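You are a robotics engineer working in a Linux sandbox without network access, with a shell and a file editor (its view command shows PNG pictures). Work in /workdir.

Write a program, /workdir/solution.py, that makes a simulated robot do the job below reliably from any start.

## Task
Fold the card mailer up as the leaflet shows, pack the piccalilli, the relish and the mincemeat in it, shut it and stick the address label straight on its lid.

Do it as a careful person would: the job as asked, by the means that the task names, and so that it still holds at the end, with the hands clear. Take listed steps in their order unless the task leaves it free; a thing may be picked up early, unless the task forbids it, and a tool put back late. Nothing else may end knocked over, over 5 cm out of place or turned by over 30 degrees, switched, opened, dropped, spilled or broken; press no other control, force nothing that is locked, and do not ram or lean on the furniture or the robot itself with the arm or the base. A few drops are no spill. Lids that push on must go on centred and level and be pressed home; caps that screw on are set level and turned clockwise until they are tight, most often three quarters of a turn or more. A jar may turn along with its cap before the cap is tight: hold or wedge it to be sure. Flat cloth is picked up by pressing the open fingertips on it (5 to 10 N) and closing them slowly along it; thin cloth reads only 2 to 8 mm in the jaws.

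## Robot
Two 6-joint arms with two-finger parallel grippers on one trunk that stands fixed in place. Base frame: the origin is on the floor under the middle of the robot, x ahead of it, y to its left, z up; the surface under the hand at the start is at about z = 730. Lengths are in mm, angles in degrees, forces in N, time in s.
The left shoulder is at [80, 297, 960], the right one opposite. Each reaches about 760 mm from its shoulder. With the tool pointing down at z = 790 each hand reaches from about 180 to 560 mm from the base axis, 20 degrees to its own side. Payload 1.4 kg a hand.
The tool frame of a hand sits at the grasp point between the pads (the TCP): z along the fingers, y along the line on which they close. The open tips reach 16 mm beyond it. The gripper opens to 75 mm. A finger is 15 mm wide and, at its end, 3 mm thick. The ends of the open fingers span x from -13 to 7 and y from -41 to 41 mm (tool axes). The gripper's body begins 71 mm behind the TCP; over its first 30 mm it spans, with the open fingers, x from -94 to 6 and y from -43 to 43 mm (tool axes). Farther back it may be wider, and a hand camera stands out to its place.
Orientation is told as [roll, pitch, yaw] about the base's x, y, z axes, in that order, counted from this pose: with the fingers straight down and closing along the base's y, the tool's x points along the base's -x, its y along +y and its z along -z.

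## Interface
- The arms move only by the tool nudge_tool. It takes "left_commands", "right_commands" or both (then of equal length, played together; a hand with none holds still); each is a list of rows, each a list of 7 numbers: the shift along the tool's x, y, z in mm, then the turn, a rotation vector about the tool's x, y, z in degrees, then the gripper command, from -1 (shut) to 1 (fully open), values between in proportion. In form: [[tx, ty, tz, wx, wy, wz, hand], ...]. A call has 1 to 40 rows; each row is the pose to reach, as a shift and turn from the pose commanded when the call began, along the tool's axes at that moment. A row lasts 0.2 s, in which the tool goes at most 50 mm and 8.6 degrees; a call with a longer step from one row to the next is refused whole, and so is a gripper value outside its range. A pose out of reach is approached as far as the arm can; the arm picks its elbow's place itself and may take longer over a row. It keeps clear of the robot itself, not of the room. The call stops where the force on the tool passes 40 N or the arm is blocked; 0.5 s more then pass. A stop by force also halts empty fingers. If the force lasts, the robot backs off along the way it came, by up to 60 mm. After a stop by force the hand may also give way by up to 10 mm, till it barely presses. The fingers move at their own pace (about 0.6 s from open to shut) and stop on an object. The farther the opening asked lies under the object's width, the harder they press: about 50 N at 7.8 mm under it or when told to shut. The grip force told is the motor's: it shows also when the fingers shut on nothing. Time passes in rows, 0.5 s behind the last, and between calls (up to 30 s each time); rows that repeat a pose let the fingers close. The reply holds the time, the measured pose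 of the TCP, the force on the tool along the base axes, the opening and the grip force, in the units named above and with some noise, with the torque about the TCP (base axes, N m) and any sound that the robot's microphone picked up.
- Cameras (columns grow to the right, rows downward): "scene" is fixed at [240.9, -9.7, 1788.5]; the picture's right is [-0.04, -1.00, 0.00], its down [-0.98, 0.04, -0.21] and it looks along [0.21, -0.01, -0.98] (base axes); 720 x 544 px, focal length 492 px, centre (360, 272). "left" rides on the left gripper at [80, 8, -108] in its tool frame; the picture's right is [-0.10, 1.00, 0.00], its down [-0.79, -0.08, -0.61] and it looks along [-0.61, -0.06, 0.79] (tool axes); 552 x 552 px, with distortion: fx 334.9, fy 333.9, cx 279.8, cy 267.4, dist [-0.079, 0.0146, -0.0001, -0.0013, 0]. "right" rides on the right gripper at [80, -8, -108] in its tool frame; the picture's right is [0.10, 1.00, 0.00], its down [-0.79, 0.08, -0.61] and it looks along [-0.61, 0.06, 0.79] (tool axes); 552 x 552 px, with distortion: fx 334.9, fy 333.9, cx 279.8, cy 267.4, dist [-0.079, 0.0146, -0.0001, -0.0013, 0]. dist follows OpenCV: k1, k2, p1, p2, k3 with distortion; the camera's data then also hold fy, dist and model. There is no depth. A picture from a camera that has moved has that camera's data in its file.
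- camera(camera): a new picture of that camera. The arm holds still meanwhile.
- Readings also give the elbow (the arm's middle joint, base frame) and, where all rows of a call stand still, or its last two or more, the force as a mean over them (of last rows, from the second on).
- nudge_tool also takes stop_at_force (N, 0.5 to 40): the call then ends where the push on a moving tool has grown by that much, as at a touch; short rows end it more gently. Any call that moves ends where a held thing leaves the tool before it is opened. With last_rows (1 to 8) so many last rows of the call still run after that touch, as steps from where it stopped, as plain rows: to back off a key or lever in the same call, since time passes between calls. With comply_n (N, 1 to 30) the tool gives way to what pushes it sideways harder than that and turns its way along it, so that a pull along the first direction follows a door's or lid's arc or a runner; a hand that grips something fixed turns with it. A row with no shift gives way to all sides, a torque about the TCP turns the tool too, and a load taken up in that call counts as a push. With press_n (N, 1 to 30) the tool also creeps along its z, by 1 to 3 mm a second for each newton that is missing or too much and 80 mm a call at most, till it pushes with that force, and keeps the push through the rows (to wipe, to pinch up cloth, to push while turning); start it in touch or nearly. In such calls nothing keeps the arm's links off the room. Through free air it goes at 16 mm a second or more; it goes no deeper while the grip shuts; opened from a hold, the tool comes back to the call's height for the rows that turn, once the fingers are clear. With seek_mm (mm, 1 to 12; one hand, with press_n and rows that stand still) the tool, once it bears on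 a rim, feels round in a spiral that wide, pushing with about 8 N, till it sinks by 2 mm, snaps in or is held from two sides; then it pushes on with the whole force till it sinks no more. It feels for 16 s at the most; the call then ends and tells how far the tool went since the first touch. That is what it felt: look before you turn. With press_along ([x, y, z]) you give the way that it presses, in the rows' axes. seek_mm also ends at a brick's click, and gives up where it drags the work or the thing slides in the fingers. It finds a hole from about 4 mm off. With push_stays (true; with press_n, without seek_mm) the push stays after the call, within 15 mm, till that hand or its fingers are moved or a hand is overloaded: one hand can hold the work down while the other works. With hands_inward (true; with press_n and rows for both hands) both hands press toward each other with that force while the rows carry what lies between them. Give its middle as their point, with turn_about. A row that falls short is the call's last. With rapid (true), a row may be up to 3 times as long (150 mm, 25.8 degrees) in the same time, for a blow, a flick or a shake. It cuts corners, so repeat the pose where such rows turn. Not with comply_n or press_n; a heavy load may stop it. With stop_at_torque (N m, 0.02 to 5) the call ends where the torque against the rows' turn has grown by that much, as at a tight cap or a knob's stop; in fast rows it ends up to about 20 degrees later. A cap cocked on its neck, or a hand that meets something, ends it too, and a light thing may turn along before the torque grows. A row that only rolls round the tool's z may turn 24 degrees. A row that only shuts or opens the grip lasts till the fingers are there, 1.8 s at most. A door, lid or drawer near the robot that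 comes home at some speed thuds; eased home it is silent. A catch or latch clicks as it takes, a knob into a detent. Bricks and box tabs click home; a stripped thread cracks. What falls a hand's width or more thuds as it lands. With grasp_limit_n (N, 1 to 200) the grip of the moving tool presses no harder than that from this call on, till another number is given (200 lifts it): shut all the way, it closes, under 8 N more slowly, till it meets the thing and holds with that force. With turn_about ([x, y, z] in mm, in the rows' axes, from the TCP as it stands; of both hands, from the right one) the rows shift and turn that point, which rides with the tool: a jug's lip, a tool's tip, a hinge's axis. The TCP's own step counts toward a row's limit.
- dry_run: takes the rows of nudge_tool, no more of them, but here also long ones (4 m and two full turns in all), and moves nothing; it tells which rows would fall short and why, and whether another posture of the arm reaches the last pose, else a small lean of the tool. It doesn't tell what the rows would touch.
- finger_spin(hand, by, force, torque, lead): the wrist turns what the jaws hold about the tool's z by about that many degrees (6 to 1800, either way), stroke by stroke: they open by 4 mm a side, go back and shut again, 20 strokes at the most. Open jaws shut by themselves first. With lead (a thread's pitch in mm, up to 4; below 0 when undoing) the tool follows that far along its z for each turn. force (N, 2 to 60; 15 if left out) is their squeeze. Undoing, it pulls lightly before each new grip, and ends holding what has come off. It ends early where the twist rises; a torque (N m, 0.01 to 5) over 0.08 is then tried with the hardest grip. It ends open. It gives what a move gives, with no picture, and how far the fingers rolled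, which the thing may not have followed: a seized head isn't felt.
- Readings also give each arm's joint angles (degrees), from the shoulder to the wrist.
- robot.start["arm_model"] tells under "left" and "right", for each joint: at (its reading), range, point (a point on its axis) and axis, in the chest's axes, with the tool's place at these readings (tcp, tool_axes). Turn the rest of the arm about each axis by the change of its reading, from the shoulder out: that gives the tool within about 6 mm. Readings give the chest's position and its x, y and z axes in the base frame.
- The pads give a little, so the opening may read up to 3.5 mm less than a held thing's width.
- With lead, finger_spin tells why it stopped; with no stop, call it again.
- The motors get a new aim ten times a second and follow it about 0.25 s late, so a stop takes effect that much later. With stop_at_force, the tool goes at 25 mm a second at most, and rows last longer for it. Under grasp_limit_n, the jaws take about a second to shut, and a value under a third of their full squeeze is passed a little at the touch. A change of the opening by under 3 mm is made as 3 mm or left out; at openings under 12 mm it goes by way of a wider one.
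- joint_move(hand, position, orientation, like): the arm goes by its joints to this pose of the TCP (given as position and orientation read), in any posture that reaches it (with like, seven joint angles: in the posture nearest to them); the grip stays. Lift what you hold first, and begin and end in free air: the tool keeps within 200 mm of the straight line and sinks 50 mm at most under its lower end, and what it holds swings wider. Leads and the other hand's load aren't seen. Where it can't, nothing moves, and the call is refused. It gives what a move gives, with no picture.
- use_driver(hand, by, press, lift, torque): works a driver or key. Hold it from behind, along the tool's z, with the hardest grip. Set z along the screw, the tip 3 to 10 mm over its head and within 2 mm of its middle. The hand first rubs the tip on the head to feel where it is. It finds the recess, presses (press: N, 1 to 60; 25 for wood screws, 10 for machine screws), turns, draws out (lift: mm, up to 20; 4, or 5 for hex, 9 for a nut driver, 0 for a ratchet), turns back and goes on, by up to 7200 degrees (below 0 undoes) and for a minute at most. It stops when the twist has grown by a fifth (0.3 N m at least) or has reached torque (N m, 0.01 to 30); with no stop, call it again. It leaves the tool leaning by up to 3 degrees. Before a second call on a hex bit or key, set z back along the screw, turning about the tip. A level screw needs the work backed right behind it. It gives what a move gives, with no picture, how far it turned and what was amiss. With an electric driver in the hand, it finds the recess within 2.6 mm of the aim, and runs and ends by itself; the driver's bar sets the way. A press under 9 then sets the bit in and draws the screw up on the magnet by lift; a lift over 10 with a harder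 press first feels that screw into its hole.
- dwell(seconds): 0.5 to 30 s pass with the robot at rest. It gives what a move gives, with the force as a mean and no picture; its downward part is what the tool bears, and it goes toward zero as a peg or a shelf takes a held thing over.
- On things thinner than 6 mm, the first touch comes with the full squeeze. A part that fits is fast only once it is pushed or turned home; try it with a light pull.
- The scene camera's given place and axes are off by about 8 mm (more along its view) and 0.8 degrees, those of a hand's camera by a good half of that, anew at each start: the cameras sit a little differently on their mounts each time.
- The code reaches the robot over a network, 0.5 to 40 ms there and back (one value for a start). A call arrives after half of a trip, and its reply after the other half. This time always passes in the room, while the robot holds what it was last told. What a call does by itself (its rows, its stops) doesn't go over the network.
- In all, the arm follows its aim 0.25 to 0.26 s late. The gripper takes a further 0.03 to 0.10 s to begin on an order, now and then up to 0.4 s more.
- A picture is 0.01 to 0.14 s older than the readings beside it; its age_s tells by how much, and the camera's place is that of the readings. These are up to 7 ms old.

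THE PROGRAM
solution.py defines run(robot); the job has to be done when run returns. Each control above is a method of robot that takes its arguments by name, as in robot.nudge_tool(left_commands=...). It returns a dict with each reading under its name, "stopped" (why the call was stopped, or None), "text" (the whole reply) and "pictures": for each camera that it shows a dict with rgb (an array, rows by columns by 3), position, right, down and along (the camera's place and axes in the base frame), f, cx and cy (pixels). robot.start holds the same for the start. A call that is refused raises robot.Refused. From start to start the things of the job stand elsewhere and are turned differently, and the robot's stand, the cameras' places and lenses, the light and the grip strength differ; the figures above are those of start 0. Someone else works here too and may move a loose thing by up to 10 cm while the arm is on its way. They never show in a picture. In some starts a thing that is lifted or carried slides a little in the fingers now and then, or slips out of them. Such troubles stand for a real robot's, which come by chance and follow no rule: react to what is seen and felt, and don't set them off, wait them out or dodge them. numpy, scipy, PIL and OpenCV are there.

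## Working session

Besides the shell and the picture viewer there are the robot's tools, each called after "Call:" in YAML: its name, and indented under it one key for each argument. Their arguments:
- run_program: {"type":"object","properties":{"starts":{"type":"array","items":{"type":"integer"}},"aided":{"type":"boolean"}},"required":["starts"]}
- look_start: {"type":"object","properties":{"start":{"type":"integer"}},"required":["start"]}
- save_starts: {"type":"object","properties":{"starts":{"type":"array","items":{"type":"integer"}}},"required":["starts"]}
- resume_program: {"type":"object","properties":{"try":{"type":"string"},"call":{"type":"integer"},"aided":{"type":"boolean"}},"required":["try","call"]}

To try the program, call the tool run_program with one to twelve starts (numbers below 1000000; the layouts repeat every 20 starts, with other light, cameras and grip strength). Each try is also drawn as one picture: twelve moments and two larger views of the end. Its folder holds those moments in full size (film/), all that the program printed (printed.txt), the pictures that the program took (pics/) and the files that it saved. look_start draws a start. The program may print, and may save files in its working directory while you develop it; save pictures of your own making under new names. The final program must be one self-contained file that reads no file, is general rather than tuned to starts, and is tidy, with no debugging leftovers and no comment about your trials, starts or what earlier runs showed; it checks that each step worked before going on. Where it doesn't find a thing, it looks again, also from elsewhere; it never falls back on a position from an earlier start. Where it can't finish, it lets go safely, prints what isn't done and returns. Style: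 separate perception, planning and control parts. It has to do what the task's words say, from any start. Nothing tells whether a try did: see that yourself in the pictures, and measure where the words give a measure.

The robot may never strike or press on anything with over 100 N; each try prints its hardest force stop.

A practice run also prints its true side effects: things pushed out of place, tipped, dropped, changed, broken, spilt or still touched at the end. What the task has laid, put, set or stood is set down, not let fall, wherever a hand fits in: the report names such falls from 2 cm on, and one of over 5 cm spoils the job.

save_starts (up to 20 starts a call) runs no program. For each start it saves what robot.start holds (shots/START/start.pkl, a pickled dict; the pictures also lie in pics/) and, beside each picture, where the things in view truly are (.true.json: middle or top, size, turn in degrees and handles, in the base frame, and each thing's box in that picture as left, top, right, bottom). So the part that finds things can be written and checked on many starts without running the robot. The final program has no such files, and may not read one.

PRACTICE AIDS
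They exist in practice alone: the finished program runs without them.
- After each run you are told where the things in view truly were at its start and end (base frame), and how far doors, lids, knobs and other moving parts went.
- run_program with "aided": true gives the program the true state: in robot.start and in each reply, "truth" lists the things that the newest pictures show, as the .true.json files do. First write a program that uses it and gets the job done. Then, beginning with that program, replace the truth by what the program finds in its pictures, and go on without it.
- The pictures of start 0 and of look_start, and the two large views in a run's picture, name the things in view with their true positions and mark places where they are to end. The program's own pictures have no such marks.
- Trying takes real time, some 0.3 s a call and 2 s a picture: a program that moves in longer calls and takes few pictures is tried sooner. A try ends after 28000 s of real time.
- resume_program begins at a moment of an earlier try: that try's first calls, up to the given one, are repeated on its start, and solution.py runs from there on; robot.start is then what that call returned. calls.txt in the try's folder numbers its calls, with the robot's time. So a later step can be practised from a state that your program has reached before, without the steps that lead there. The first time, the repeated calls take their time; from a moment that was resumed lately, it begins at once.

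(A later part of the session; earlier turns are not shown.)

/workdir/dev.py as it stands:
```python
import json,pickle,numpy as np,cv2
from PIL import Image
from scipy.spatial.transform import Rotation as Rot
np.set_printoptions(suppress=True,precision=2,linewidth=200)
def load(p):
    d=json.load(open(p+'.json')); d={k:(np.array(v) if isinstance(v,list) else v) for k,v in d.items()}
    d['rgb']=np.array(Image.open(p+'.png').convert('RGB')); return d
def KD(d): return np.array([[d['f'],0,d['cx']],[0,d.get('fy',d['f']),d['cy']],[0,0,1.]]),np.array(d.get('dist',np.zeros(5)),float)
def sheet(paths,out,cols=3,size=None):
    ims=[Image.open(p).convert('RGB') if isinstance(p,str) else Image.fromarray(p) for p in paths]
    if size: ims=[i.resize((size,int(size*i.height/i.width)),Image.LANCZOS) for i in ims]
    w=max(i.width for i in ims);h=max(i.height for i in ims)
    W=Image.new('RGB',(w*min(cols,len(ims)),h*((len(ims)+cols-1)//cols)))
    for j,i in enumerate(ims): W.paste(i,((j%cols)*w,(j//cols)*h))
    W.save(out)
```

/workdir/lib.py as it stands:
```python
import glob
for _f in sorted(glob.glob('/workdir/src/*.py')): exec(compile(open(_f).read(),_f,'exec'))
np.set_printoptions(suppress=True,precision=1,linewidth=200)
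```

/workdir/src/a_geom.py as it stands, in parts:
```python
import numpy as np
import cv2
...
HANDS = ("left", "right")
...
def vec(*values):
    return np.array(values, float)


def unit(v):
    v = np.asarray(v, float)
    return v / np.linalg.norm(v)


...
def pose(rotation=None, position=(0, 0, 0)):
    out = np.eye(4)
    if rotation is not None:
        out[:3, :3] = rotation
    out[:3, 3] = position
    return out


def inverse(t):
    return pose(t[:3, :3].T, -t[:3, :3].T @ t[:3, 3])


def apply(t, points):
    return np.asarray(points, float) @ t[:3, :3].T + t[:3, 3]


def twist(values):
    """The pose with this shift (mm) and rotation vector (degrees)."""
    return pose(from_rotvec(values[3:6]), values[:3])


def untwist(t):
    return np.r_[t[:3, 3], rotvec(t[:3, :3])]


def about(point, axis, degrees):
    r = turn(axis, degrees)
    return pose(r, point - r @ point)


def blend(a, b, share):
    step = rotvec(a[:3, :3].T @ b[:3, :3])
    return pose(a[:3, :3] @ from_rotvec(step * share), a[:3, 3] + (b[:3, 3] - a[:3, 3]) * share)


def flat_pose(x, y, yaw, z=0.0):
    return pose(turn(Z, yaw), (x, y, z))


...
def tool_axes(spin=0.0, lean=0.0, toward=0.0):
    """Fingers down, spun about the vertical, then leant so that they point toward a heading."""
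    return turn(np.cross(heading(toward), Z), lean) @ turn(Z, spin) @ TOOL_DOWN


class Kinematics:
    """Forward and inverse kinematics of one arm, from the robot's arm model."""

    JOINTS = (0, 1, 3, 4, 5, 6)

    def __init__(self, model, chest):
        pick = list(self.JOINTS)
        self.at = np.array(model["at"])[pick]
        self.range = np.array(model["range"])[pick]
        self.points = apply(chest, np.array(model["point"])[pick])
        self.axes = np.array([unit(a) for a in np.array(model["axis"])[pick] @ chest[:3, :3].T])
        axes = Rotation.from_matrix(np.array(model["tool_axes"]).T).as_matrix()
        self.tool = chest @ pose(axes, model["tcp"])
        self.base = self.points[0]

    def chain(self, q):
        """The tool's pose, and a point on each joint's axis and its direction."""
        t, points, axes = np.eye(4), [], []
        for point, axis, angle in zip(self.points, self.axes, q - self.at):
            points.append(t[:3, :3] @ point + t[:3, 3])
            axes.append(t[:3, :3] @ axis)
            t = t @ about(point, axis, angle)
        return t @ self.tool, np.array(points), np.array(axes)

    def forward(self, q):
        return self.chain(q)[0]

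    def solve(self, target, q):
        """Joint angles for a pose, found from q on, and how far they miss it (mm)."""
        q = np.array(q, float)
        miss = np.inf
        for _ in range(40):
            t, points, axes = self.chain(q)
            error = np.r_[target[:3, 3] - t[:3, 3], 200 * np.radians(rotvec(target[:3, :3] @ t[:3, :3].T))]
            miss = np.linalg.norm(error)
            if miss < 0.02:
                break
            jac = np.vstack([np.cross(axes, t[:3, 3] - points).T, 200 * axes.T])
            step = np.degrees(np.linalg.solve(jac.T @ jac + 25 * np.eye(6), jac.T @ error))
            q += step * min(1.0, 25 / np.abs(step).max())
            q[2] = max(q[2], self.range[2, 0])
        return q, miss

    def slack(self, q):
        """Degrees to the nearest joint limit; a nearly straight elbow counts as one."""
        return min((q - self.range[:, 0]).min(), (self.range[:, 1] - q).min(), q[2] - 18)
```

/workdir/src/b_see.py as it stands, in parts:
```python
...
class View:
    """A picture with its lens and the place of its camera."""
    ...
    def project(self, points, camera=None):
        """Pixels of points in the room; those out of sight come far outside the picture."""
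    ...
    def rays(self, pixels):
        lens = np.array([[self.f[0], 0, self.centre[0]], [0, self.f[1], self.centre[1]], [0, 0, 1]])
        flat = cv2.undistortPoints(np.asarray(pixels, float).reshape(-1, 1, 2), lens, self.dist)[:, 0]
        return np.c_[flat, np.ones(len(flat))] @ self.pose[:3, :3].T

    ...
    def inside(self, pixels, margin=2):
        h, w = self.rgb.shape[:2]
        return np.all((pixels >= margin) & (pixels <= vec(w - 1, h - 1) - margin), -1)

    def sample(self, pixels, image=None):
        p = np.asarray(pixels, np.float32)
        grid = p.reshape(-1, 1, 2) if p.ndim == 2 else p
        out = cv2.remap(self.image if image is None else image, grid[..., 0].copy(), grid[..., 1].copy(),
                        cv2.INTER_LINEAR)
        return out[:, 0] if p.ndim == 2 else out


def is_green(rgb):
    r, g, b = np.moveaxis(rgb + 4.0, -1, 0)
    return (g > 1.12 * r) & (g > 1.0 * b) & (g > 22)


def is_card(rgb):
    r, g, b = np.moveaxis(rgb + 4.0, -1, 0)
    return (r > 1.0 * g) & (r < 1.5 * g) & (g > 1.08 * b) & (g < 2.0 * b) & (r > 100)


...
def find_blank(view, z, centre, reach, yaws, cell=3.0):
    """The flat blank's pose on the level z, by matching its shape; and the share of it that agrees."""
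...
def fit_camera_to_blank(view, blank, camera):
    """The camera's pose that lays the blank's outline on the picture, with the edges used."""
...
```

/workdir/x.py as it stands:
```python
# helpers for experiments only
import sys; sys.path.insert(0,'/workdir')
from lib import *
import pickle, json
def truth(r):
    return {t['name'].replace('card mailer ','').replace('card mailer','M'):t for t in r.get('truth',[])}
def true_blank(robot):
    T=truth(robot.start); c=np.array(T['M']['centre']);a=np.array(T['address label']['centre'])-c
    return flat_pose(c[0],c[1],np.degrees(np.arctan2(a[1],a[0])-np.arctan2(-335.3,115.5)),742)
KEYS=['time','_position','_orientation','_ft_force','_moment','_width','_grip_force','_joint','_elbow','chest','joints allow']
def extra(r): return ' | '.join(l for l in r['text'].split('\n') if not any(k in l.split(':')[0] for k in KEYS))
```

View /workdir/v/a.png

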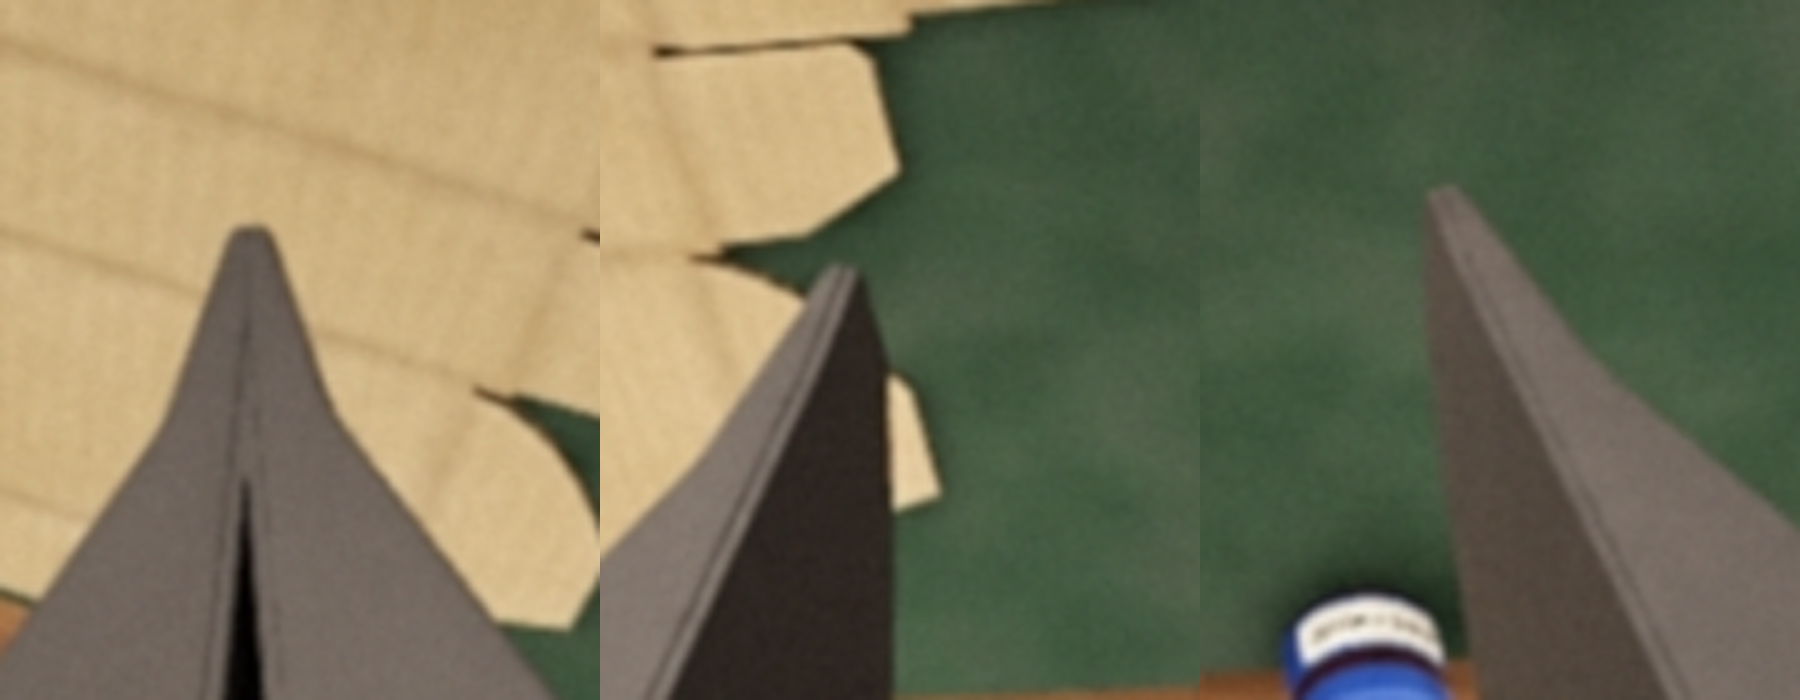

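```bash
cd /workdir; cat >> src/b_see.py <<'E'


def finger_tip(views, mount, guess):
    """The pixel of an open finger's end, from pictures in which card or board lies behind it."""
    view = views[0]
    centre = view.project(guess, mount)
    ahead = unit(centre - view.project(guess - 12 * Z, mount))
    across = ahead[::-1] * (1, -1)
    steps = np.arange(-30, 30.1, 0.25)
    grid = centre + steps[:, None, None] * ahead + steps[None, :, None] * across
    found = []
    for view in views:
        colours = view.sample(grid)
        behind = np.median(colours[-40:].reshape(-1, 3), 0)
        finger = ~(is_card(colours) | is_green(colours))
        if finger[-40:].mean() > 0.03 or not 0.1 < finger[:40].mean() < 0.8:
            continue
        _, parts = cv2.connectedComponents(cv2.morphologyEx(finger.astype(np.uint8), cv2.MORPH_OPEN, np.ones((9, 9))))
        part = parts == np.bincount(parts[:20].ravel())[1:].argmax() + 1 if parts[:20].any() else None
        if part is None:
            continue
        end = np.flatnonzero(part.any(1))[-1]
        if not 40 < end < len(steps) - 40 or part[end - 20:end].sum(1).max() > 48:
            continue
        middle = int(np.nonzero(part[end - 14:end - 4])[1].mean())
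        line = colours[end - 20:end + 24, middle - 2:middle + 3].mean(1)
        inner, outer = line[:6].mean(0), line[-6:].mean(0)
        if np.linalg.norm(inner - outer) < 25:
            continue
        reach = ((line - outer) @ (inner - outer)).sum() / np.sum((inner - outer) ** 2)
        band = colours[end - 14:end - 4, max(middle - 28, 0):middle + 29].mean(0)
        weight = np.linalg.norm(band - outer, axis=1) > 0.5 * np.linalg.norm(inner - outer)
        side = steps[max(middle - 28, 0) + np.flatnonzero(weight)].mean()
        found.append(centre + (steps[end - 20] + 0.25 * reach) * ahead + side * across)
    return np.median(found, 0) if found else None
E
cat > t.py <<'E'
from dev import *
from lib import *
P=[]
for i in range(20):
    s=pickle.load(open(f'shots/{i}/start.pkl','rb'))
    for h in HANDS:
        v=View(s['pictures'][h]); m=inverse(Arm(h,s).read)@v.given
        g=[vec(3,y,16) for y in (-38.5,38.5)]
        t=[finger_tip([v],m,p) for p in g]
        if all(a is not None for a in t):
            f=least_squares(lambda x:np.concatenate([v.project(p+x,m)-a for p,a in zip(g,t)]),np.zeros(3))
            print(i,h,m[:3,3],f.x,f.fun); P.append(f.x)
print(np.mean(P,0),np.median(P,0),np.std(P,0),len(P))
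E
python3 t.py
```

```text
0 right [  80.    -8.4 -107.8] [-0.9 -4.3  5.5] [ 0.2 -3.  -0.3  3.1]
1 left [  79.5    9.4 -108.7] [-2.5  3.7 -0.9] [-0.1 -1.4  0.1  1.4]
5 left [  79.6    9.5 -108.6] [ 5.1  6.3 -4.7] [ 0.   0.2 -0.  -0.2]
6 left [  79.4    9.3 -108.7] [-2.8  0.   1.1] [-0. -0.  0.  0.]
7 right [  79.6   -8.2 -107.9] [2.3 1.  3.7] [-0.  0.  0. -0.]
8 left [  79.6    9.6 -108.2] [-2.3  0.5  3.1] [ 0.1  0.6 -0.  -0.6]
9 left [  79.3    9.8 -108.6] [ 4.1 -0.3  4. ] [ 0.   0.1 -0.  -0.1]
11 left [  79.7    9.5 -108.6] [ 4.6  1.5 -1.3] [-0.1 -0.6  0.   0.6]
11 right [  79.6   -8.3 -108.1] [ 4.5 -4.5 -4.6] [ 0.1 -0.8 -0.1  0.8]
12 right [  79.9   -8.5 -107.8] [ 1.  -1.  -0.4] [-0.   0.6  0.1 -0.6]
13 left [  79.5    9.3 -108.5] [0.7 4.  3.5] [-0.1 -1.1  0.1  1.1]
13 right [  79.4   -8.6 -107.8] [-2.6  0.8  4.4] [-0.1  1.   0.1 -1. ]
14 right [  79.7   -8.3 -108. ] [ 8.  -3.  -4.2] [-0.1  0.9  0.1 -1. ]
15 left [  79.4    9.6 -108.6] [4.1 3.8 2.5] [-0.  -0.3  0.   0.2]
16 left [  79.7    9.5 -108.8] [2.5 3.2 0.6] [-0.1 -1.   0.1  0.9]
[1.7 0.8 0.8] [2.3 0.8 1.1] [3.3 3.  3.3] 15
```

```bash
cd /workdir; cat > t.py <<'E'
from dev import *
from lib import *
ims=[]
for i in [3,6,12,17]:
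    s=pickle.load(open(f'shots/{i}/start.pkl','rb'))
    v=View(s['pictures']['scene']); b,sc=find_blank(v,742,(360,-60),200,np.arange(-8,8.1,2))
    T={t['name']:t for t in json.load(open(f'shots/{i}/pics/000_scene.true.json'))['things']}
    c=T['card mailer']; B=flat_pose(*c['centre'][:2],c['yaw']+90,742)
    v.pose=fit_camera_to_blank(v,B,B@inverse(b)@v.given)[0]
    im=v.rgb.copy()
    def line(a,b,col):
        p=v.project(np.linspace(a,b,20)); p=p[v.inside(p,-300)]
        if len(p)>1: cv2.polylines(im,[p.astype(np.int32)],False,col,1,cv2.LINE_AA)
    for x,z,col in [(150,893,(255,0,0)),(130,893,(0,255,0))]:
        line((x,-450,z),(x,450,z),col)
    for y in (-450,450): line((-200,y,893),(150,y,893),(255,0,0))
    O=apply(B,[(67-197.5,-430,-3),(67-197.5,430,-3),(67+197.5,430,-3),(67+197.5,-430,-3)])
    for k in range(4): line(O[k],O[k-1],(255,0,255))
    ims.append(im)
sheet(ims,'v/a.png',2)
E
python3 t.py
```

```text
(no output)
```

View /workdir/v/a.png

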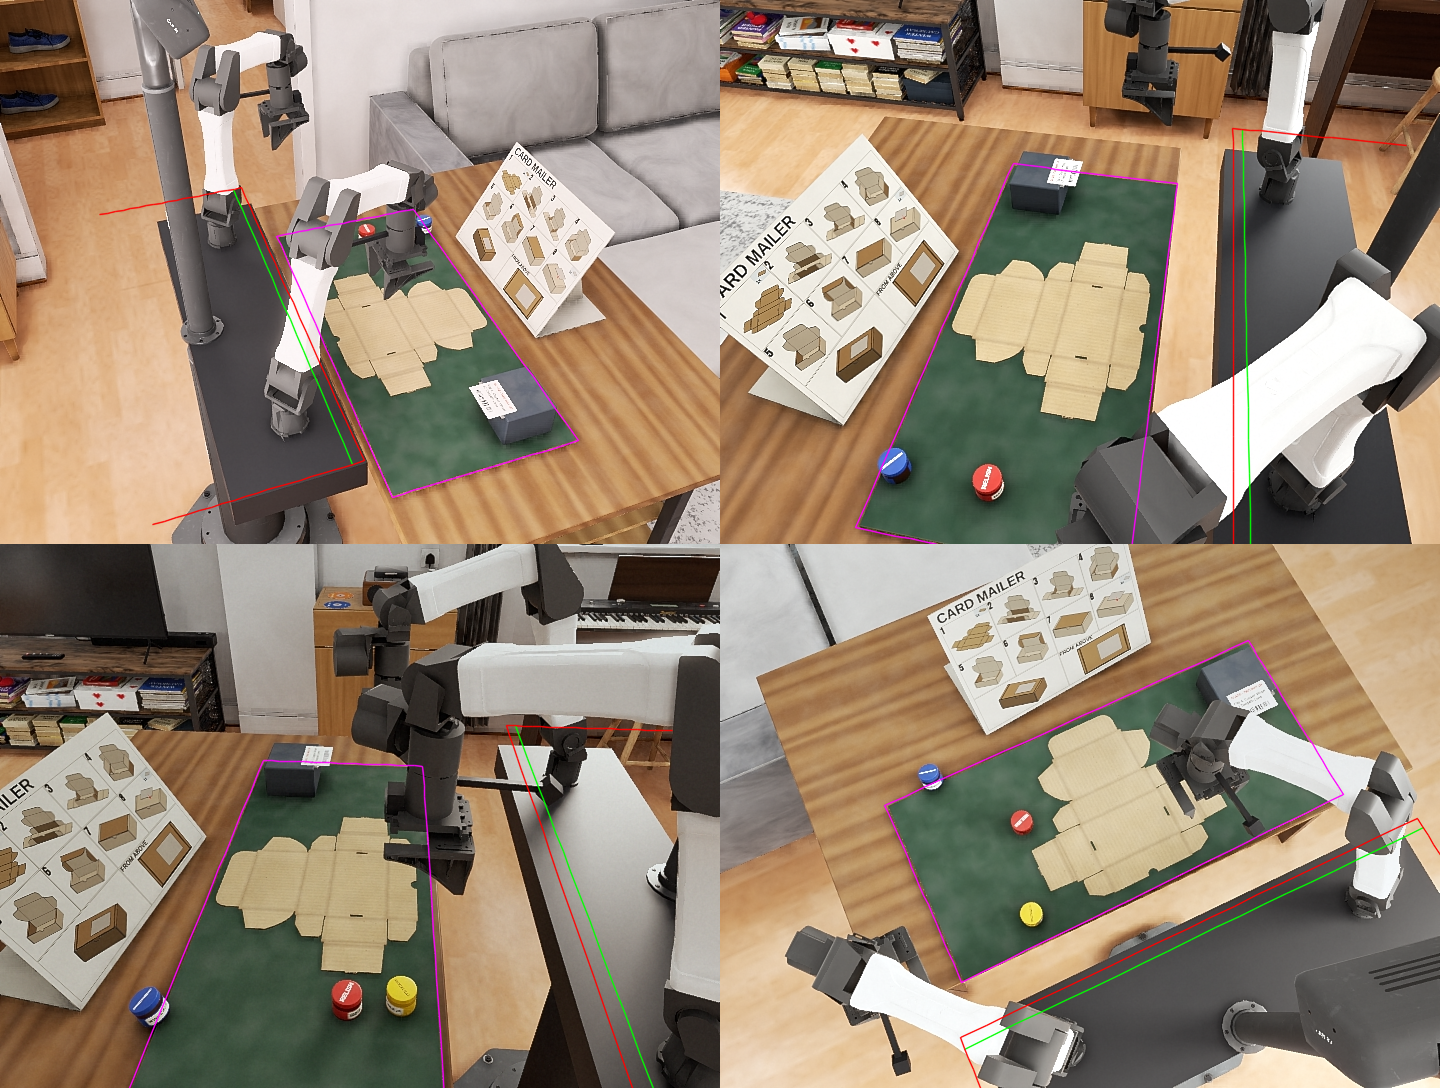

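```bash
cd /workdir; python3 - <<'E'
s=open('src/a_geom.py').read()
a=s.index('class Kinematics')
s=s[:a]+'''class Kinematics:
    """Forward and inverse kinematics of one arm, from the robot's arm model."""

    JOINTS = [0, 1, 3, 4, 5, 6]

    def __init__(self, model, chest):
        self.at = np.array(model["at"])[self.JOINTS]
        self.range = np.array(model["range"])[self.JOINTS]
        self.points = apply(chest, np.array(model["point"])[self.JOINTS])
        self.axes = np.array([unit(a) for a in np.array(model["axis"])[self.JOINTS] @ chest[:3, :3].T])
        axes = Rotation.from_matrix(np.array(model["tool_axes"]).T).as_matrix()
        self.tool = chest @ pose(axes, model["tcp"])
        self.base, shoulder, elbow, wrist = self.points[:4]
        centre = self.points[5] + self.axes[5] * ((self.points[4] - self.points[5]) @ self.axes[5])
        self.centre = apply(inverse(self.tool), centre)
        self.shoulder = vec(np.linalg.norm((shoulder - self.base)[:2]), shoulder[2])
        self.links = [np.linalg.norm(b - a) for a, b in ((shoulder, elbow), (elbow, wrist), (wrist, centre))]
        self.zero = self.angles(self.tool)
        self.signs = np.sign([(self.angles(self.forward(self.at + step)) - self.zero) @ step for step in np.eye(6)])

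    def chain(self, q):
        """The tool's pose, and a point on each joint's axis and its direction."""
        t, points, axes = np.eye(4), [], []
        for point, axis, angle in zip(self.points, self.axes, q - self.at):
            points.append(t[:3, :3] @ point + t[:3, 3])
            axes.append(t[:3, :3] @ axis)
            t = t @ about(point, axis, angle)
        return t @ self.tool, np.array(points), np.array(axes)

    def forward(self, q):
        return self.chain(q)[0]

    def angles(self, t):
        """The arm's angles for a tool pose, elbow up; beyond its reach the elbow's comes out below zero."""
        upper, fore, hand = self.links
        dx, dy, dz = t[:3, :3] @ self.centre + t[:3, 3] - (self.base[0], self.base[1], self.shoulder[1])
        swing = math.atan2(dy, dx)
        c, s = math.cos(swing), math.sin(swing)
        out, side, up = np.array([[c, s, 0], [-s, c, 0], [0, 0, 1]]) @ t[:3, :3]
        pitch = math.atan2(out[2], -up[2])
        far = math.hypot(dx, dy) - self.shoulder[0] - hand * math.sin(pitch)
        high = dz + hand * math.cos(pitch)
        bend = (far * far + high * high - upper * upper - fore * fore) / (2 * upper * fore)
        elbow = math.acos(max(bend, -1)) if bend <= 1 else 1 - bend
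        raised = math.atan2(high, far) + math.atan2(fore * math.sin(elbow), upper + fore * math.cos(elbow))
        return np.degrees([swing, raised, elbow, pitch - raised + elbow, math.asin(np.clip(side[2], -1, 1)),
                           math.atan2(side[0], side[1])])

    def solve(self, t):
        return self.at + self.signs * (self.angles(t) - self.zero)

    def slack(self, q):
        """Degrees to the nearest joint limit; a nearly straight elbow counts as one."""
        return min((q - self.range[:, 0]).min(), (self.range[:, 1] - q).min(), q[2] - 22)

    def weight(self, q):
        """The torque of the arm's own weight on each joint (N m), roughly."""
        tool, points, axes = self.chain(q)
        masses = ((0.8, apply(tool, (-44, 0, -90)), 6), (0.4, points[4], 4),
                  (1.0, points[2:4].mean(0), 3), (1.4, points[1:3].mean(0), 2))
        torque = np.zeros(6)
        for mass, place, count in masses:
            arms = place - points[:count]
            torque[:count] += 0.00981 * mass * (axes[:count, 1] * arms[:, 0] - axes[:count, 0] * arms[:, 1])
        return torque
'''
s=s.replace('import numpy as np','import math\n\nimport numpy as np',1)
open('src/a_geom.py','w').write(s)
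E
cat > t.py <<'E'
from dev import *
from lib import *
import time
A=np.zeros((3,3));b_=np.zeros(3)
for i,px in [(3,(366,461)),(6,(505,150)),(12,(498,201))]:
    s=pickle.load(open(f'shots/{i}/start.pkl','rb'))
    v=View(s['pictures']['scene']); b,sc=find_blank(v,742,(360,-60),200,np.arange(-8,8.1,2))
    T={t['name']:t for t in json.load(open(f'shots/{i}/pics/000_scene.true.json'))['things']}
    c=T['card mailer']; B=flat_pose(*c['centre'][:2],c['yaw']+90,742)
    v.pose=fit_camera_to_blank(v,B,B@inverse(b)@v.given)[0]
    d=unit(v.rays([px])[0]); P=np.eye(3)-np.outer(d,d); A+=P; b_+=P@v.pose[:3,3]
    if i==3: v3=v
c=np.linalg.solve(A,b_); print(c, v3.project(c-60*Z))
np.set_printoptions(precision=2)
for h in HANDS:
    k=Kinematics(s['arm_model'][h],pose(np.array(s['chest axes']).T,s['chest position']))
    print(k.signs,k.links,k.centre,k.shoulder,k.zero,k.at)
    rng=np.random.default_rng(0)
    for i in range(4):
        q=vec(0,30,90,30,90,0)+rng.uniform(-1,1,6)*[60,40,60,50,70,110]; print(k.solve(k.forward(q))-q)
t=time.time(); [k.solve(k.tool) for i in range(1000)]; print(time.time()-t)
E
python3 t.py
```

```text
[ 162.5 -425.6  856.4] [365.6 481.9]
[-1. -1.  1. -1.  1. -1.] [np.float64(263.98003755025496), np.float64(252.29703237573764), np.float64(73.98421312768663)] [ -44.      0.08 -166.36] [ 20.03 960.1 ] [-31.85  73.51  72.67  -0.72  -0.53 -31.12] [31.85 16.52 86.41 76.96 89.47 31.12]
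[-0.    0.    0.02 -0.02 -0.01  0.02]
[ 0.   -0.   -0.01  0.    0.   -0.  ]
[ 0.    0.01  0.   -0.01 -0.01  0.  ]
[ 0.    0.    0.03 -0.02 -0.01  0.01]
[ 1. -1.  1. -1. -1.  1.] [np.float64(264.0401110789744), np.float64(252.26631272124226), np.float64(74.0099806963779)] [ -44.04    0.03 -166.29] [ 19.96 960.1 ] [13.44 72.27 76.14  4.02  0.59 13.23] [13.45 17.72 89.89 72.23 89.41 13.22]
[ 0.    0.01 -0.01 -0.01  0.   -0.01]
[-0.  0. -0.  0. -0.  0.]
[ 0.  0. -0.  0.  0.  0.]
[-0.    0.   -0.   -0.    0.   -0.01]
0.028048038482666016
```

```bash
cd /workdir; cat >> src/b_see.py <<'E'


class Calibration:
    """Where a hand truly is, given its joints' readings and the side on which their play lies."""

    PRIOR = np.r_[[0] * 18, -0.18, -0.04, -0.02, -0.12, -0.16, -0.3, [0] * 6]
    SPREAD = np.r_[[3.5] * 3, [0.4] * 3, [2.0] * 6, 0.01, 0.15, 0.15, 0.4, 0.6, 0.01, [0.08] * 6, [6.0] * 3, [0.8] * 3]
    PIVOT = pose(None, (350, 0, 780))
    FINGER_ENDS = (vec(4.5, -38.5, 16.5), vec(4.5, 38.5, 16.5))

    def __init__(self, kin, mount):
        self.kin, self.given_mount = kin, mount
        self.sightings, self.ends = [], None
        self.set(self.PRIOR)

    def set(self, x):
        self.x = x
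        self.mount = self.given_mount @ twist(x[:6])
        self.offset, self.sag, self.play = x[6:12], x[12:18], x[18:24]
        self.stand = self.PIVOT @ twist(x[24:]) @ inverse(self.PIVOT)

    def link_angles(self, q, lead, weight=None):
        return q + self.offset + self.sag * (self.kin.weight(q) if weight is None else weight) + self.play * lead

    def motor_angles(self, q, lead):
        return q - self.offset - self.sag * self.kin.weight(q) - self.play * lead

    def tool(self, links):
        return self.stand @ self.kin.forward(links)

    def solve(self, tool):
        return self.kin.solve(inverse(self.stand) @ tool)

    def add(self, view, q, lead, blank):
        """Takes in a picture of the flat blank; tells whether the blank was found in it."""
        seen, score = find_blank(view, blank[2, 3], blank[:2, 3], 70, np.arange(-10, 10.1, 2.5) + yaw_of(blank))
        fit = fit_camera_to_blank(view, np.eye(4), inverse(seen) @ view.pose) if score > 0.15 else None
        if fit is None or len(fit[1]) < 70 or np.std(fit[4]) > 0.45:
            return False
        camera, points, pixels, normals, misfit = fit
        slopes = np.array([np.sum((view.project(points, camera @ twist(step)) - pixels) * normals, 1) - misfit
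                           for step in 0.01 * np.eye(6)]).T / 0.01
        doubt = np.linalg.inv(slopes.T @ slopes * 375 / len(points)) + np.diag([0.09] * 3 + [0.0025] * 3)
        self.sightings.append((q, lead, self.kin.weight(q), inverse(camera), np.linalg.cholesky(np.linalg.inv(doubt)).T))
        return True

    def misfit(self, x, blank):
        self.set(x)
        back = inverse(blank)
        parts = [scale @ untwist(seen @ back @ self.tool(self.link_angles(q, lead, weight)) @ self.mount)
                 for q, lead, weight, seen, scale in self.sightings]
        if self.ends is not None:
            view, pixels = self.ends
            parts.append((view.project(np.array(self.FINGER_ENDS), self.mount) - pixels).ravel() / 0.25)
        return np.concatenate(parts + [(x - self.PRIOR) / self.SPREAD])


def yaw_of(t):
    return math.degrees(math.atan2(t[1, 0], t[0, 0]))


def calibrate(calibrations, blank):
    """Fits the hands' calibrations to their sightings; returns the blank's pose that goes with them."""
    size = len(Calibration.PRIOR)

    def placed(x):
        return blank @ flat_pose(*x[:3])

    def misfit(x):
        return np.concatenate([x[:3] / (20, 20, 2)] + [c.misfit(x[3 + i * size:3 + (i + 1) * size], placed(x))
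                                                       for i, c in enumerate(calibrations)])

    x = least_squares(misfit, np.r_[0, 0, 0, np.concatenate([c.x for c in calibrations])], max_nfev=8).x
    x = least_squares(misfit, x, loss="soft_l1", f_scale=1.5, max_nfev=12).x
    misfit(x)
    return placed(x)
E
cat > src/c_ctl.py <<'E'


# ======================================================================
# Control
# ======================================================================

class Trouble(Exception):
    """A step that could not be done."""


class Arm:
    """One arm: turns wanted true poses into commands that allow for its errors and its joints' friction."""

    FRICTION = vec(0.38, 0.87, 0.9, 0.76, 0.7, 0.55)

    def __init__(self, hand, start):
        self.hand = hand
        self.side = 1 if hand == "left" else -1
        chest = pose(np.array(start["chest axes"]).T, start["chest position"])
        self.kin = Kinematics(start["arm_model"][hand], chest)
        self.note(start)
        self.cal = Calibration(self.kin, inverse(self.read) @ View(start["pictures"][hand]).given)
        self.grip = 1.0
        self.bias = vec(0, -0.05, -0.22, -0.05, 0, 0)
        self.restart()

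    def note(self, reply):
        h = self.hand
        axes = Rotation.from_euler("xyz", reply[h + "_orientation"], degrees=True).as_matrix() @ TOOL_DOWN
        self.read = pose(axes, reply[h + "_position"])
        self.q = self.kin.solve(self.read)
        self.width = reply[h + "_width"]
        self.force = np.array(reply[h + "_ft_force"])

    def restart(self):
        """Goes on from where the arm stands."""
        self.told, self.way, self.trim = self.read, np.zeros(6), np.zeros(6)
        self.wanted = self.pose

    @property
    def lag(self):
        return self.kin.solve(self.told) - self.q - self.bias

    @property
    def lead(self):
        return np.tanh(self.lag / 0.3)

    @property
    def links(self):
        return self.cal.link_angles(self.q, self.lead)

    @property
    def pose(self):
        return self.cal.tool(self.links)

    def command(self, tool):
        links = self.cal.solve(tool)
        if self.kin.slack(self.cal.motor_angles(links, 0)) < 0:
            raise Trouble(f"the {self.hand} hand cannot reach {np.round(tool[:3, 3])}")
        self.way = np.clip(self.way + (links - self.cal.solve(self.wanted)) / 0.1, -1, 1)
        self.wanted = tool
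        return self.kin.forward(self.cal.motor_angles(links, self.way) + self.FRICTION * self.way + self.bias + self.trim)

    def correct(self):
        """Alters the next command so that each joint makes up what it lacks."""
        lack = self.cal.solve(self.wanted) - self.links
        along = (lack * self.way > 0) & (np.abs(self.way) > 0.9)
        fix = np.abs(lack) > vec(0.06, 0.06, 0.08, 0.12, 0.15, 0.3)
        self.trim = np.clip(np.where(fix, np.where(along, self.trim + lack, 0), self.trim), -0.8, 0.8)
        self.way = np.where(fix, np.sign(lack), self.way)


def straight(start, poses, step=30.0, swing=6.0):
    out = []
    for goal in poses:
        gap = untwist(inverse(start) @ goal)
        count = int(max(np.linalg.norm(gap[:3]) / step, np.linalg.norm(gap[3:]) / swing)) + 1
        out += [blend(start, goal, (i + 1) / count) for i in range(count)]
        start = goal
    return out


def by_joints(arm, start, goal):
    a, b = arm.cal.solve(start), arm.cal.solve(goal)
    count = int(np.abs(b - a).max() / 4) + 1
    return straight(start, [arm.cal.tool(a + (b - a) * (i + 1) / count) for i in range(count)], 35.0, 7.0)


class Rig:
    """Both arms and the cameras."""

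    def __init__(self, robot):
        self.robot = robot
        self.arms = {hand: Arm(hand, robot.start) for hand in HANDS}
        self.left, self.right = self.arms["left"], self.arms["right"]
        self.reply = robot.start

    def other(self, arm):
        return self.right if arm is self.left else self.left

    def note(self, reply):
        self.reply = reply
        for arm in self.arms.values():
            arm.note(reply)
        return reply

    def look(self, arm):
        self.shot = self.robot.camera(camera=arm.hand)
        view = View(self.shot["pictures"][arm.hand])
        view.pose = arm.pose @ arm.cal.mount
        return view

    def send(self, commands, **options):
        """Runs lists of commanded poses, one for each arm, row by row together."""
        count = max(len(c) for c in commands.values())
        for first in range(0, count, 40):
            rows = {}
            for arm, poses in commands.items():
                part = [poses[min(i, len(poses) - 1)] for i in range(first, min(first + 40, count))]
                rows[arm.hand + "_commands"] = [[*map(float, untwist(inverse(arm.told) @ t)), float(arm.grip)]
                                                for t in part]
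                arm.told = part[-1]
            self.note(self.robot.nudge_tool(**rows, **options))
            if self.reply["stopped"]:
                for arm in commands:
                    arm.restart()
                return False
        return True

    def play(self, paths, rest=2, **options):
        """Moves arms along lists of true poses, together."""
        wanted = {arm: (arm.wanted, arm.way) for arm in paths}
        try:
            commands = {arm: [arm.command(t) for t in path] for arm, path in paths.items()}
        except Trouble:
            for arm, (tool, way) in wanted.items():
                arm.wanted, arm.way = tool, way
            raise
        count = max(len(c) for c in commands.values())
        even = {arm: [] for arm in commands}
        last = {arm: arm.told for arm in commands}
        for i in range(count + rest):
            goals = {arm: c[min(i, len(c) - 1)] for arm, c in commands.items()}
            split = max(len(straight(last[arm], [goals[arm]], 48.0, 8.4)) for arm in goals)
            for arm in goals:
                even[arm] += [blend(last[arm], goals[arm], (k + 1) / split) for k in range(split)]
            last = goals
        return self.send(even, **options)

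    def move(self, arm, *poses, step=25.0, swing=6.0, grip=None, **options):
        arm.grip = arm.grip if grip is None else grip
        return self.play({arm: straight(arm.wanted, poses, step, swing)}, **options)

    def travel(self, arm, goal, grip=None):
        arm.grip = arm.grip if grip is None else grip
        return self.play({arm: by_joints(arm, arm.wanted, goal)})

    def settle(self, arm, within=0.8):
        """Brings a free hand closer to the pose wanted."""
        for _ in range(3):
            if np.linalg.norm(arm.pose[:3, 3] - arm.wanted[:3, 3]) < within:
                break
            arm.correct()
            self.play({arm: [arm.wanted]})
        arm.trim = arm.trim * 0.5

    def grip(self, arm, value, rows=3, **options):
        arm.grip = value
        return self.send({arm: [arm.told] * rows}, **options)
E
cat > src/d_plan.py <<'E'


# ======================================================================
# Planning
# ======================================================================

BOARD_Z = 739.0
CARD_Z = BOARD_Z + 3.0
HAND_POINTS = np.array([(x, y, z) for x, ys, z in (
    (7, 41, 16), (-13, 41, 16), (6, 60, -71), (-94, 45, -71), (6, 45, -101), (-94, 45, -101), (-14, 30, -160),
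    (-74, 30, -160), (0, 35, -260), (-110, 35, -200), (-80, 35, -270), (92, 20, -100), (85, 20, -125))
    for y in (-ys, ys)], float)


def platform_gap(tool):
    """How far the hand stays from the platform that carries the arms."""
    p = apply(tool, HAND_POINTS)
    return np.max([p[:, 0] - 163, p[:, 2] - 857, 795 - p[:, 2], np.abs(p[:, 1]) - 426], 0).min()


def bearing(arm, point):
    return math.degrees(math.atan2(point[1] - arm.kin.base[1], point[0] - arm.kin.base[0]))


def park_pose(arm):
    return pose(tool_axes(arm.side * 45, 10, arm.side * 45), (270, arm.side * 510, 950))


def survey_poses(arm, blank):
    """Varied poses from which the hand's camera sees the blank."""
    rng = np.random.default_rng(0)
    poses = []
    for _ in range(4000):
        aim = apply(blank, np.r_[rng.uniform(-10, 70), rng.uniform(-50, 50), 0])
        way = bearing(arm, aim)
        axes = tool_axes(way + rng.uniform(-105, 105), rng.uniform(0, 50), way + rng.uniform(-110, 110))
        sight = axes @ unit((-0.38, 0, 0.92))
        tool = pose(axes, aim - sight * rng.uniform(190, 300) - axes @ vec(80, 0, -108))
        if (sight[2] < -0.65 and arm.kin.slack(arm.cal.solve(tool)) > 5 and platform_gap(tool) > 25
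                and apply(tool, HAND_POINTS)[:, 2].min() > BOARD_Z + 65):
            poses.append(tool)
    angles = np.array([arm.cal.solve(t) for t in poses]) / (15, 20, 25, 30, 25, 50)
    chosen = [int(np.linalg.norm(angles - np.median(angles, 0), axis=1).argmin())]
    while len(chosen) < min(14, len(poses)):
        chosen.append(int(np.linalg.norm(angles[:, None] - angles[chosen], axis=2).min(1).argmax()))
    order = [chosen.pop(0)]
    while chosen:
        order.append(chosen.pop(int(np.linalg.norm(angles[chosen] - angles[order[-1]], axis=1).argmin())))
    return [poses[i] for i in order]
E
cat > src/e_job.py <<'E'


# ======================================================================
# The job
# ======================================================================

class Job:
    def __init__(self, robot):
        self.rig = Rig(robot)
        self.left, self.right = self.rig.left, self.rig.right
        self.box = None

    def park(self, *arms):
        self.rig.play({arm: by_joints(arm, arm.wanted, park_pose(arm)) for arm in arms})

    def survey(self):
        rig = self.rig
        self.park(self.left, self.right)
        scene = View(rig.robot.camera(camera="scene")["pictures"]["scene"])
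        blank, _ = find_blank(scene, CARD_Z, (360, -60), 240, np.arange(-10, 10.1, 2))
        for arm in (self.left, self.right):
            views = []
            for tool in survey_poses(arm, blank):
                rig.travel(arm, tool)
                views.append(rig.look(arm))
                arm.cal.add(views[-1], arm.q, arm.lead, blank)
            ends = [finger_tip(views, arm.cal.given_mount, end) for end in Calibration.FINGER_ENDS]
            if all(e is not None for e in ends):
                arm.cal.ends = (views[0], np.array(ends))
            self.park(arm)
        self.box = calibrate([self.left.cal, self.right.cal], blank)
        for arm in (self.left, self.right):
            arm.wanted = arm.pose
E
cat >> x.py <<'E'
import builtins,os
def log(*a):
    with open('log.txt','a') as f: builtins.print(*a,file=f)
class Tap:
    """counts calls so that a saved state can be resumed"""
    def __init__(s,robot,n=0): s._r=robot; s.n=n; s.start=robot.start; s.Refused=robot.Refused
    def __getattr__(s,k):
        f=getattr(s._r,k)
        def g(**kw):
            r=f(**kw); s.n+=1
            if r.get('stopped') or (k=='nudge_tool' and extra(r)): log('   call',s.n,k,r.get('stopped'),extra(r))
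            return r
        return g
def save(job,name):
    r=job.rig.robot; job.rig.robot=None
    d=os.path.basename(os.getcwd())
    pickle.dump((job,r.n),open(name+'.pkl','wb')); job.rig.robot=r; log('SAVED',name,d,r.n); print('SAVED',name,d,r.n)
def restore(robot,path):
    job,n=pickle.load(open('/workdir/runs/'+path+'.pkl','rb')); job.rig.robot=Tap(robot,n); job.rig.note(robot.start); return job
E
cat > solution.py <<'E'
import sys; sys.path.insert(0,'/workdir')
from x import *
import time
def run(robot):
    t=time.time()
    job=Job(Tap(robot)); job.survey(); B=true_blank(robot)
    np.set_printoptions(precision=2)
    log('blank',untwist(inverse(B)@job.box),time.time()-t)
    for a in (job.left,job.right):
        m=a.cal.misfit(a.cal.x,job.box)
        log(a.hand,len(a.cal.sightings),a.cal.x.reshape(-1,6),'rms',np.std(m),m[-34:-30])
    save(job,'survey')
E
```

```text
(no output)
```

Call:
run_program:
  starts: [2]
  aided: true

```text
start 2: the program ran to its end; ended at 157 s after 62 calls; force stops 0; side effects: none; picture: runs/006_start2/film.png
truly, at the start (base frame, mm): card mailer middle [347.0, -30.0, 740.0], turned -90.0 degrees; piccalilli middle [340.0, 287.0, 758.0], turned 177.0 degrees; card mailer inside top [351.0, -30.0, 742.0], turned -90.0 degrees; relish middle [282.0, 208.0, 758.0], turned -91.0 degrees; mincemeat middle [600.0, 274.0, 758.0], turned -96.0 degrees; address label middle [461.0, -365.0, 814.0], turned -90.0 degrees; card mailer left inner wall middle [348.0, 147.0, 740.0], turned to -0.0 degrees (shut 90.0, open 0.0); card mailer right outer wall middle [346.0, -147.0, 740.0], turned to 0.0 degrees (shut 90.0, open 0.0); card mailer right front ear middle [270.0, -139.0, 740.0], turned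 to -0.0 degrees (shut 90.0, open 0.0); card mailer front wall middle [269.0, -29.0, 740.0], turned to 0.0 degrees (shut 90.0, open 0.0); card mailer right wall top middle [346.0, -177.0, 740.0], turned to -0.0 degrees (shut 90.0, open 0.0); card mailer left wall top middle [348.0, 118.0, 740.0], turned to -0.0 degrees (shut 90.0, open 0.0); card mailer right inner wall middle [346.0, -206.0, 740.0], turned to -0.0 degrees (shut 90.0, open 0.0); card mailer right back ear middle [423.0, -140.0, 740.0], turned to 0.0 degrees (shut 90.0, open 0.0); card mailer left outer wall middle [347.0, 88.0, 740.0], turned to 0.0 degrees (shut 90.0, open 0.0); card mailer back wall middle [425.0, -30.0, 740.0], turned to -0.0 degrees (shut 90.0, open 0.0)
truly, at the end (base frame, mm): card mailer middle [347.0, -30.0, 740.0], turned -90.0 degrees; card mailer inside top [351.0, -30.0, 742.0], turned -90.0 degrees; mincemeat middle [600.0, 274.0, 758.0], turned -96.0 degrees; address label middle [461.0, -365.0, 814.0], turned -90.0 degrees; label feeder middle [513.0, -365.0, 776.0], turned -90.0 degrees; card mailer right inner wall middle [346.0, -206.0, 740.0], turned to -0.0 degrees (shut 90.0, open 0.0); card mailer right wall top middle [346.0, -177.0, 740.0], turned to -0.0 degrees (shut 90.0, open 0.0); card mailer left inner wall middle [348.0, 147.0, 740.0], turned to -0.0 degrees (shut 90.0, open 0.0); card mailer right outer wall middle [346.0, -147.0, 740.0], turned to 0.0 degrees (shut 90.0, open 0.0); card mailer right front ear middle [270.0, -139.0, 740.0], turned to -0.0 degrees (shut 90.0, open 0.0)
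truly, parts that move: card mailer left inner wall turns from 90 (shut) to 0 (open) degrees: -0 at the start, -0 to -0 on the way, -0 at the end; card mailer right outer wall turns from 90 (shut) to 0 (open) degrees: 0 at the start, 0 to 0 on the way, 0 at the end; card mailer right front ear turns from 90 (shut) to 0 (open) degrees: -0 at the start, -0 to -0 on the way, -0 at the end; card mailer front wall turns from 90 (shut) to 0 (open) degrees: 0 at the start, 0 to 0 on the way, 0 at the end; card mailer right wall top turns from 90 (shut) to 0 (open) degrees: -0 at the start, -0 to -0 on the way, -0 at the end; card mailer left wall top turns from 90 (shut) to 0 (open) degrees: -0 at the start, -0 to -0 on the way, -0 at the end; card mailer right inner wall turns from 90 (shut) to 0 (open) degrees: -0 at the start, -0 to -0 on the way, -0 at the end; card mailer right back ear turns from 90 (shut) to 0 (open) degrees: 0 at the start, 0 to 0 on the way, 0 at the end
SAVED survey 006_start2 62
```

```bash
cd /workdir; cat $(ls -d runs/* | tail -1)/log.txt; tail -2 $(ls -d runs/* | tail -1)/calls.txt
```

```text
   call 1 nudge_tool None left_mean force: [5.0, 3.97, 1.83] | right_mean force: [4.62, -3.73, 2.24]
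   call 3 nudge_tool None left_mean force: [-6.18, 6.48, -0.25] | right_mean force: [4.2, -3.35, 1.86]
   call 5 nudge_tool None left_mean force: [4.94, -6.72, 0.64] | right_mean force: [4.21, -3.01, 1.81]
   call 7 nudge_tool None left_mean force: [1.93, -5.82, -1.47] | right_mean force: [4.34, -3.3, 1.64]
   call 9 nudge_tool None left_mean force: [4.83, -4.24, -1.37] | right_mean force: [4.28, -3.45, 1.76]
   call 11 nudge_tool None left_mean force: [5.49, -1.4, -2.44] | right_mean force: [4.5, -3.57, 1.67]
   call 13 nudge_tool None left_mean force: [-10.37, -0.32, 0.71] | right_mean force: [4.21, -3.59, 1.59]
   call 15 nudge_tool None left_mean force: [-0.24, 0.65, -3.14] | right_mean force: [4.57, -3.52, 1.88]
   call 17 nudge_tool None left_mean force: [-6.13, 11.52, -1.75] | right_mean force: [4.59, -3.38, 1.71]
   call 19 nudge_tool None left_mean force: [3.06, -6.46, -0.06] | right_mean force: [4.27, -3.41, 1.97]
   call 21 nudge_tool None left_mean force: [1.49, -4.51, -0.49] | right_mean force: [4.66, -3.52, 1.54]
   call 24 nudge_tool None left_mean force: [-5.74, 2.42, 0.53] | right_mean force: [4.46, -3.47, 1.31]
   call 26 nudge_tool None left_mean force: [-7.33, 2.36, -0.3] | right_mean force: [4.7, -3.37, 1.86]
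   call 28 nudge_tool None left_mean force: [-10.44, 6.48, -1.81] | right_mean force: [4.28, -3.27, 1.7]
   call 30 nudge_tool None left_mean force: [-4.85, 10.79, -0.58] | right_mean force: [4.5, -3.3, 1.52]
   call 32 nudge_tool None left_mean force: [4.51, 4.07, 1.92] | right_mean force: [4.4, -3.71, 1.93]
   call 33 nudge_tool None left_mean force: [4.28, 3.97, 1.7] | right_mean force: [-6.36, -5.44, -0.14]
   call 35 nudge_tool None left_mean force: [4.51, 4.02, 2.05] | right_mean force: [-3.56, -7.31, 0.34]
   call 37 nudge_tool None left_mean force: [4.72, 4.36, 1.95] | right_mean force: [-8.29, -4.51, -0.74]
   call 39 nudge_tool None left_mean force: [4.69, 4.47, 1.96] | right_mean force: [-11.01, 0.06, 0.04]
   call 41 nudge_tool None left_mean force: [4.46, 4.18, 1.75] | right_mean force: [6.87, -1.02, -2.11]
   call 43 nudge_tool None left_mean force: [4.52, 4.25, 1.92] | right_mean force: [3.83, -0.01, -2.55]
   call 46 nudge_tool None left_mean force: [4.47, 4.36, 2.11] | right_mean force: [1.08, -0.7, -4.0]
   call 48 nudge_tool None left_mean force: [4.53, 3.93, 2.06] | right_mean force: [3.66, 3.07, 0.45]
   call 50 nudge_tool None left_mean force: [4.45, 4.54, 1.91] | right_mean force: [-1.02, -6.06, -0.7]
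   call 52 nudge_tool None left_mean force: [4.59, 4.29, 1.86] | right_mean force: [-4.33, -6.71, -0.64]
   call 54 nudge_tool None left_mean force: [4.51, 4.07, 1.65] | right_mean force: [-8.6, -6.12, -1.77]
   call 56 nudge_tool None left_mean force: [4.56, 4.02, 1.98] | right_mean force: [-8.98, -10.06, -1.0]
   call 58 nudge_tool None left_mean force: [4.75, 4.02, 2.27] | right_mean force: [2.08, 9.18, -2.26]
   call 60 nudge_tool None left_mean force: [4.22, 4.06, 1.88] | right_mean force: [2.32, 4.72, -1.51]
   call 62 nudge_tool None left_mean force: [4.65, 4.02, 1.92] | right_mean force: [-0.82, 1.56, -3.82]
blank [-3.34  0.88  0.    0.    0.   -0.05] 162.1174283027649
left 14 [[-0.41 -1.56 -2.89  0.41 -0.    0.53]
 [-0.33  0.48  0.25 -0.61 -0.76  1.  ]
 [ 0.    0.06  0.08  0.51  0.66  0.  ]
 [-0.25 -0.08 -0.03 -0.05 -0.06 -0.06]
 [ 0.17  1.21  5.52  0.17 -1.45 -0.08]] rms 0.8321861327008927 [0.42 0.74 0.03 0.84]
right 14 [[ 0.54  2.43 -1.5  -0.07 -0.45 -0.24]
 [-0.97  0.17  0.77 -1.   -2.91  1.22]
 [-0.    0.06  0.07  0.42  0.94  0.  ]
 [-0.22 -0.09 -0.07 -0.08 -0.07 -0.07]
 [ 0.72 -2.34  5.98 -0.14 -1.49  0.13]] rms 0.8074378116943457 [ 0.71  2.63 -0.04  0.3 ]
SAVED survey 006_start2 62
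61 150.1 s camera
62 156.6 s nudge_tool
```

```bash
cd /workdir; sed -i "s/'joints allow'\]/'joints allow','mean force']/" x.py; cat >> x.py <<'E'
def state(r):
    T=truth(r); m=T.get('M')
    ab=lambda n:''.join(w[0] for w in n.split()) if n!='lid' else 'lid'
    return (f"M{m['centre']} y{m['yaw']} t{m['tilt']} " if m else '')+' '.join(f"{ab(n)}={t['now']:.0f}" for n,t in sorted(T.items()) if 'now' in t and abs(t['now'])>0.4)
def at(R,p,pt=(0,0,16)): return pose(R,np.asarray(p,float)-R@np.asarray(pt,float))
def tip(arm,pt=(0,0,16)): return apply(arm.pose,pt)
E
cat > last.sh <<'E'
cd /workdir; d=$(ls -d runs/* | tail -1); echo $d; cat $d/log.txt
E
cat > solution.py <<'E'
import sys; sys.path.insert(0,'/workdir')
from x import *
def run(robot):
    job=restore(robot,'006_start2/survey'); rig=job.rig; R_=job.right
    P=vec(345,-310,739)
    for spin,lean,tow in [(0,0,0),(0,30,0),(0,45,0),(180-90,30,0),(90,48,0),(-90,48,0),(90,25,-90),(90,45,-90)]:
        R=tool_axes(spin,lean,tow)
        rig.move(R_,pose(None,(0,0,50))@R_.wanted,grip=-1) if R_.wanted[2,3]<800 else 0
        rig.travel(R_,at(R,P+60*Z),grip=-1); rig.move(R_,at(R,P+14*Z)); e0=tip(R_)-P-14*Z; rig.settle(R_)
        out=[]
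        for z in (9,6,3,0,-3,-7):
            rig.move(R_,at(R,P+z*Z),step=2); out.append(f'{z}:{(tip(R_)-P)[2]:.1f}/{R_.force[2]:.1f}')
        log((spin,lean,tow),'up in tool',(R.T@Z).round(2).tolist(),e0,' '.join(out),(tip(R_)-P)[:2],R_.width)
    rig.move(R_,pose(None,(0,0,60))@R_.wanted)
    B=job.box; R=tool_axes(0,10,0)
    rig.travel(R_,at(R,apply(B,(0,-40,60)))); rig.move(R_,at(R,apply(B,(0,-40,8)))); rig.move(R_,at(R,apply(B,(0,-40,-4))),step=2)
    log(apply(inverse(B),tip(R_)),R_.force,state(rig.reply))
    rig.move(R_,at(R,apply(B,(-15,-40,-4))),step=3)
    log(apply(inverse(B),tip(R_)),R_.force,state(rig.reply))
    rig.move(R_,at(R,apply(B,(-15,-40,60)))); rig.look(R_); log(state(rig.shot))
E
```

```text
(no output)
```

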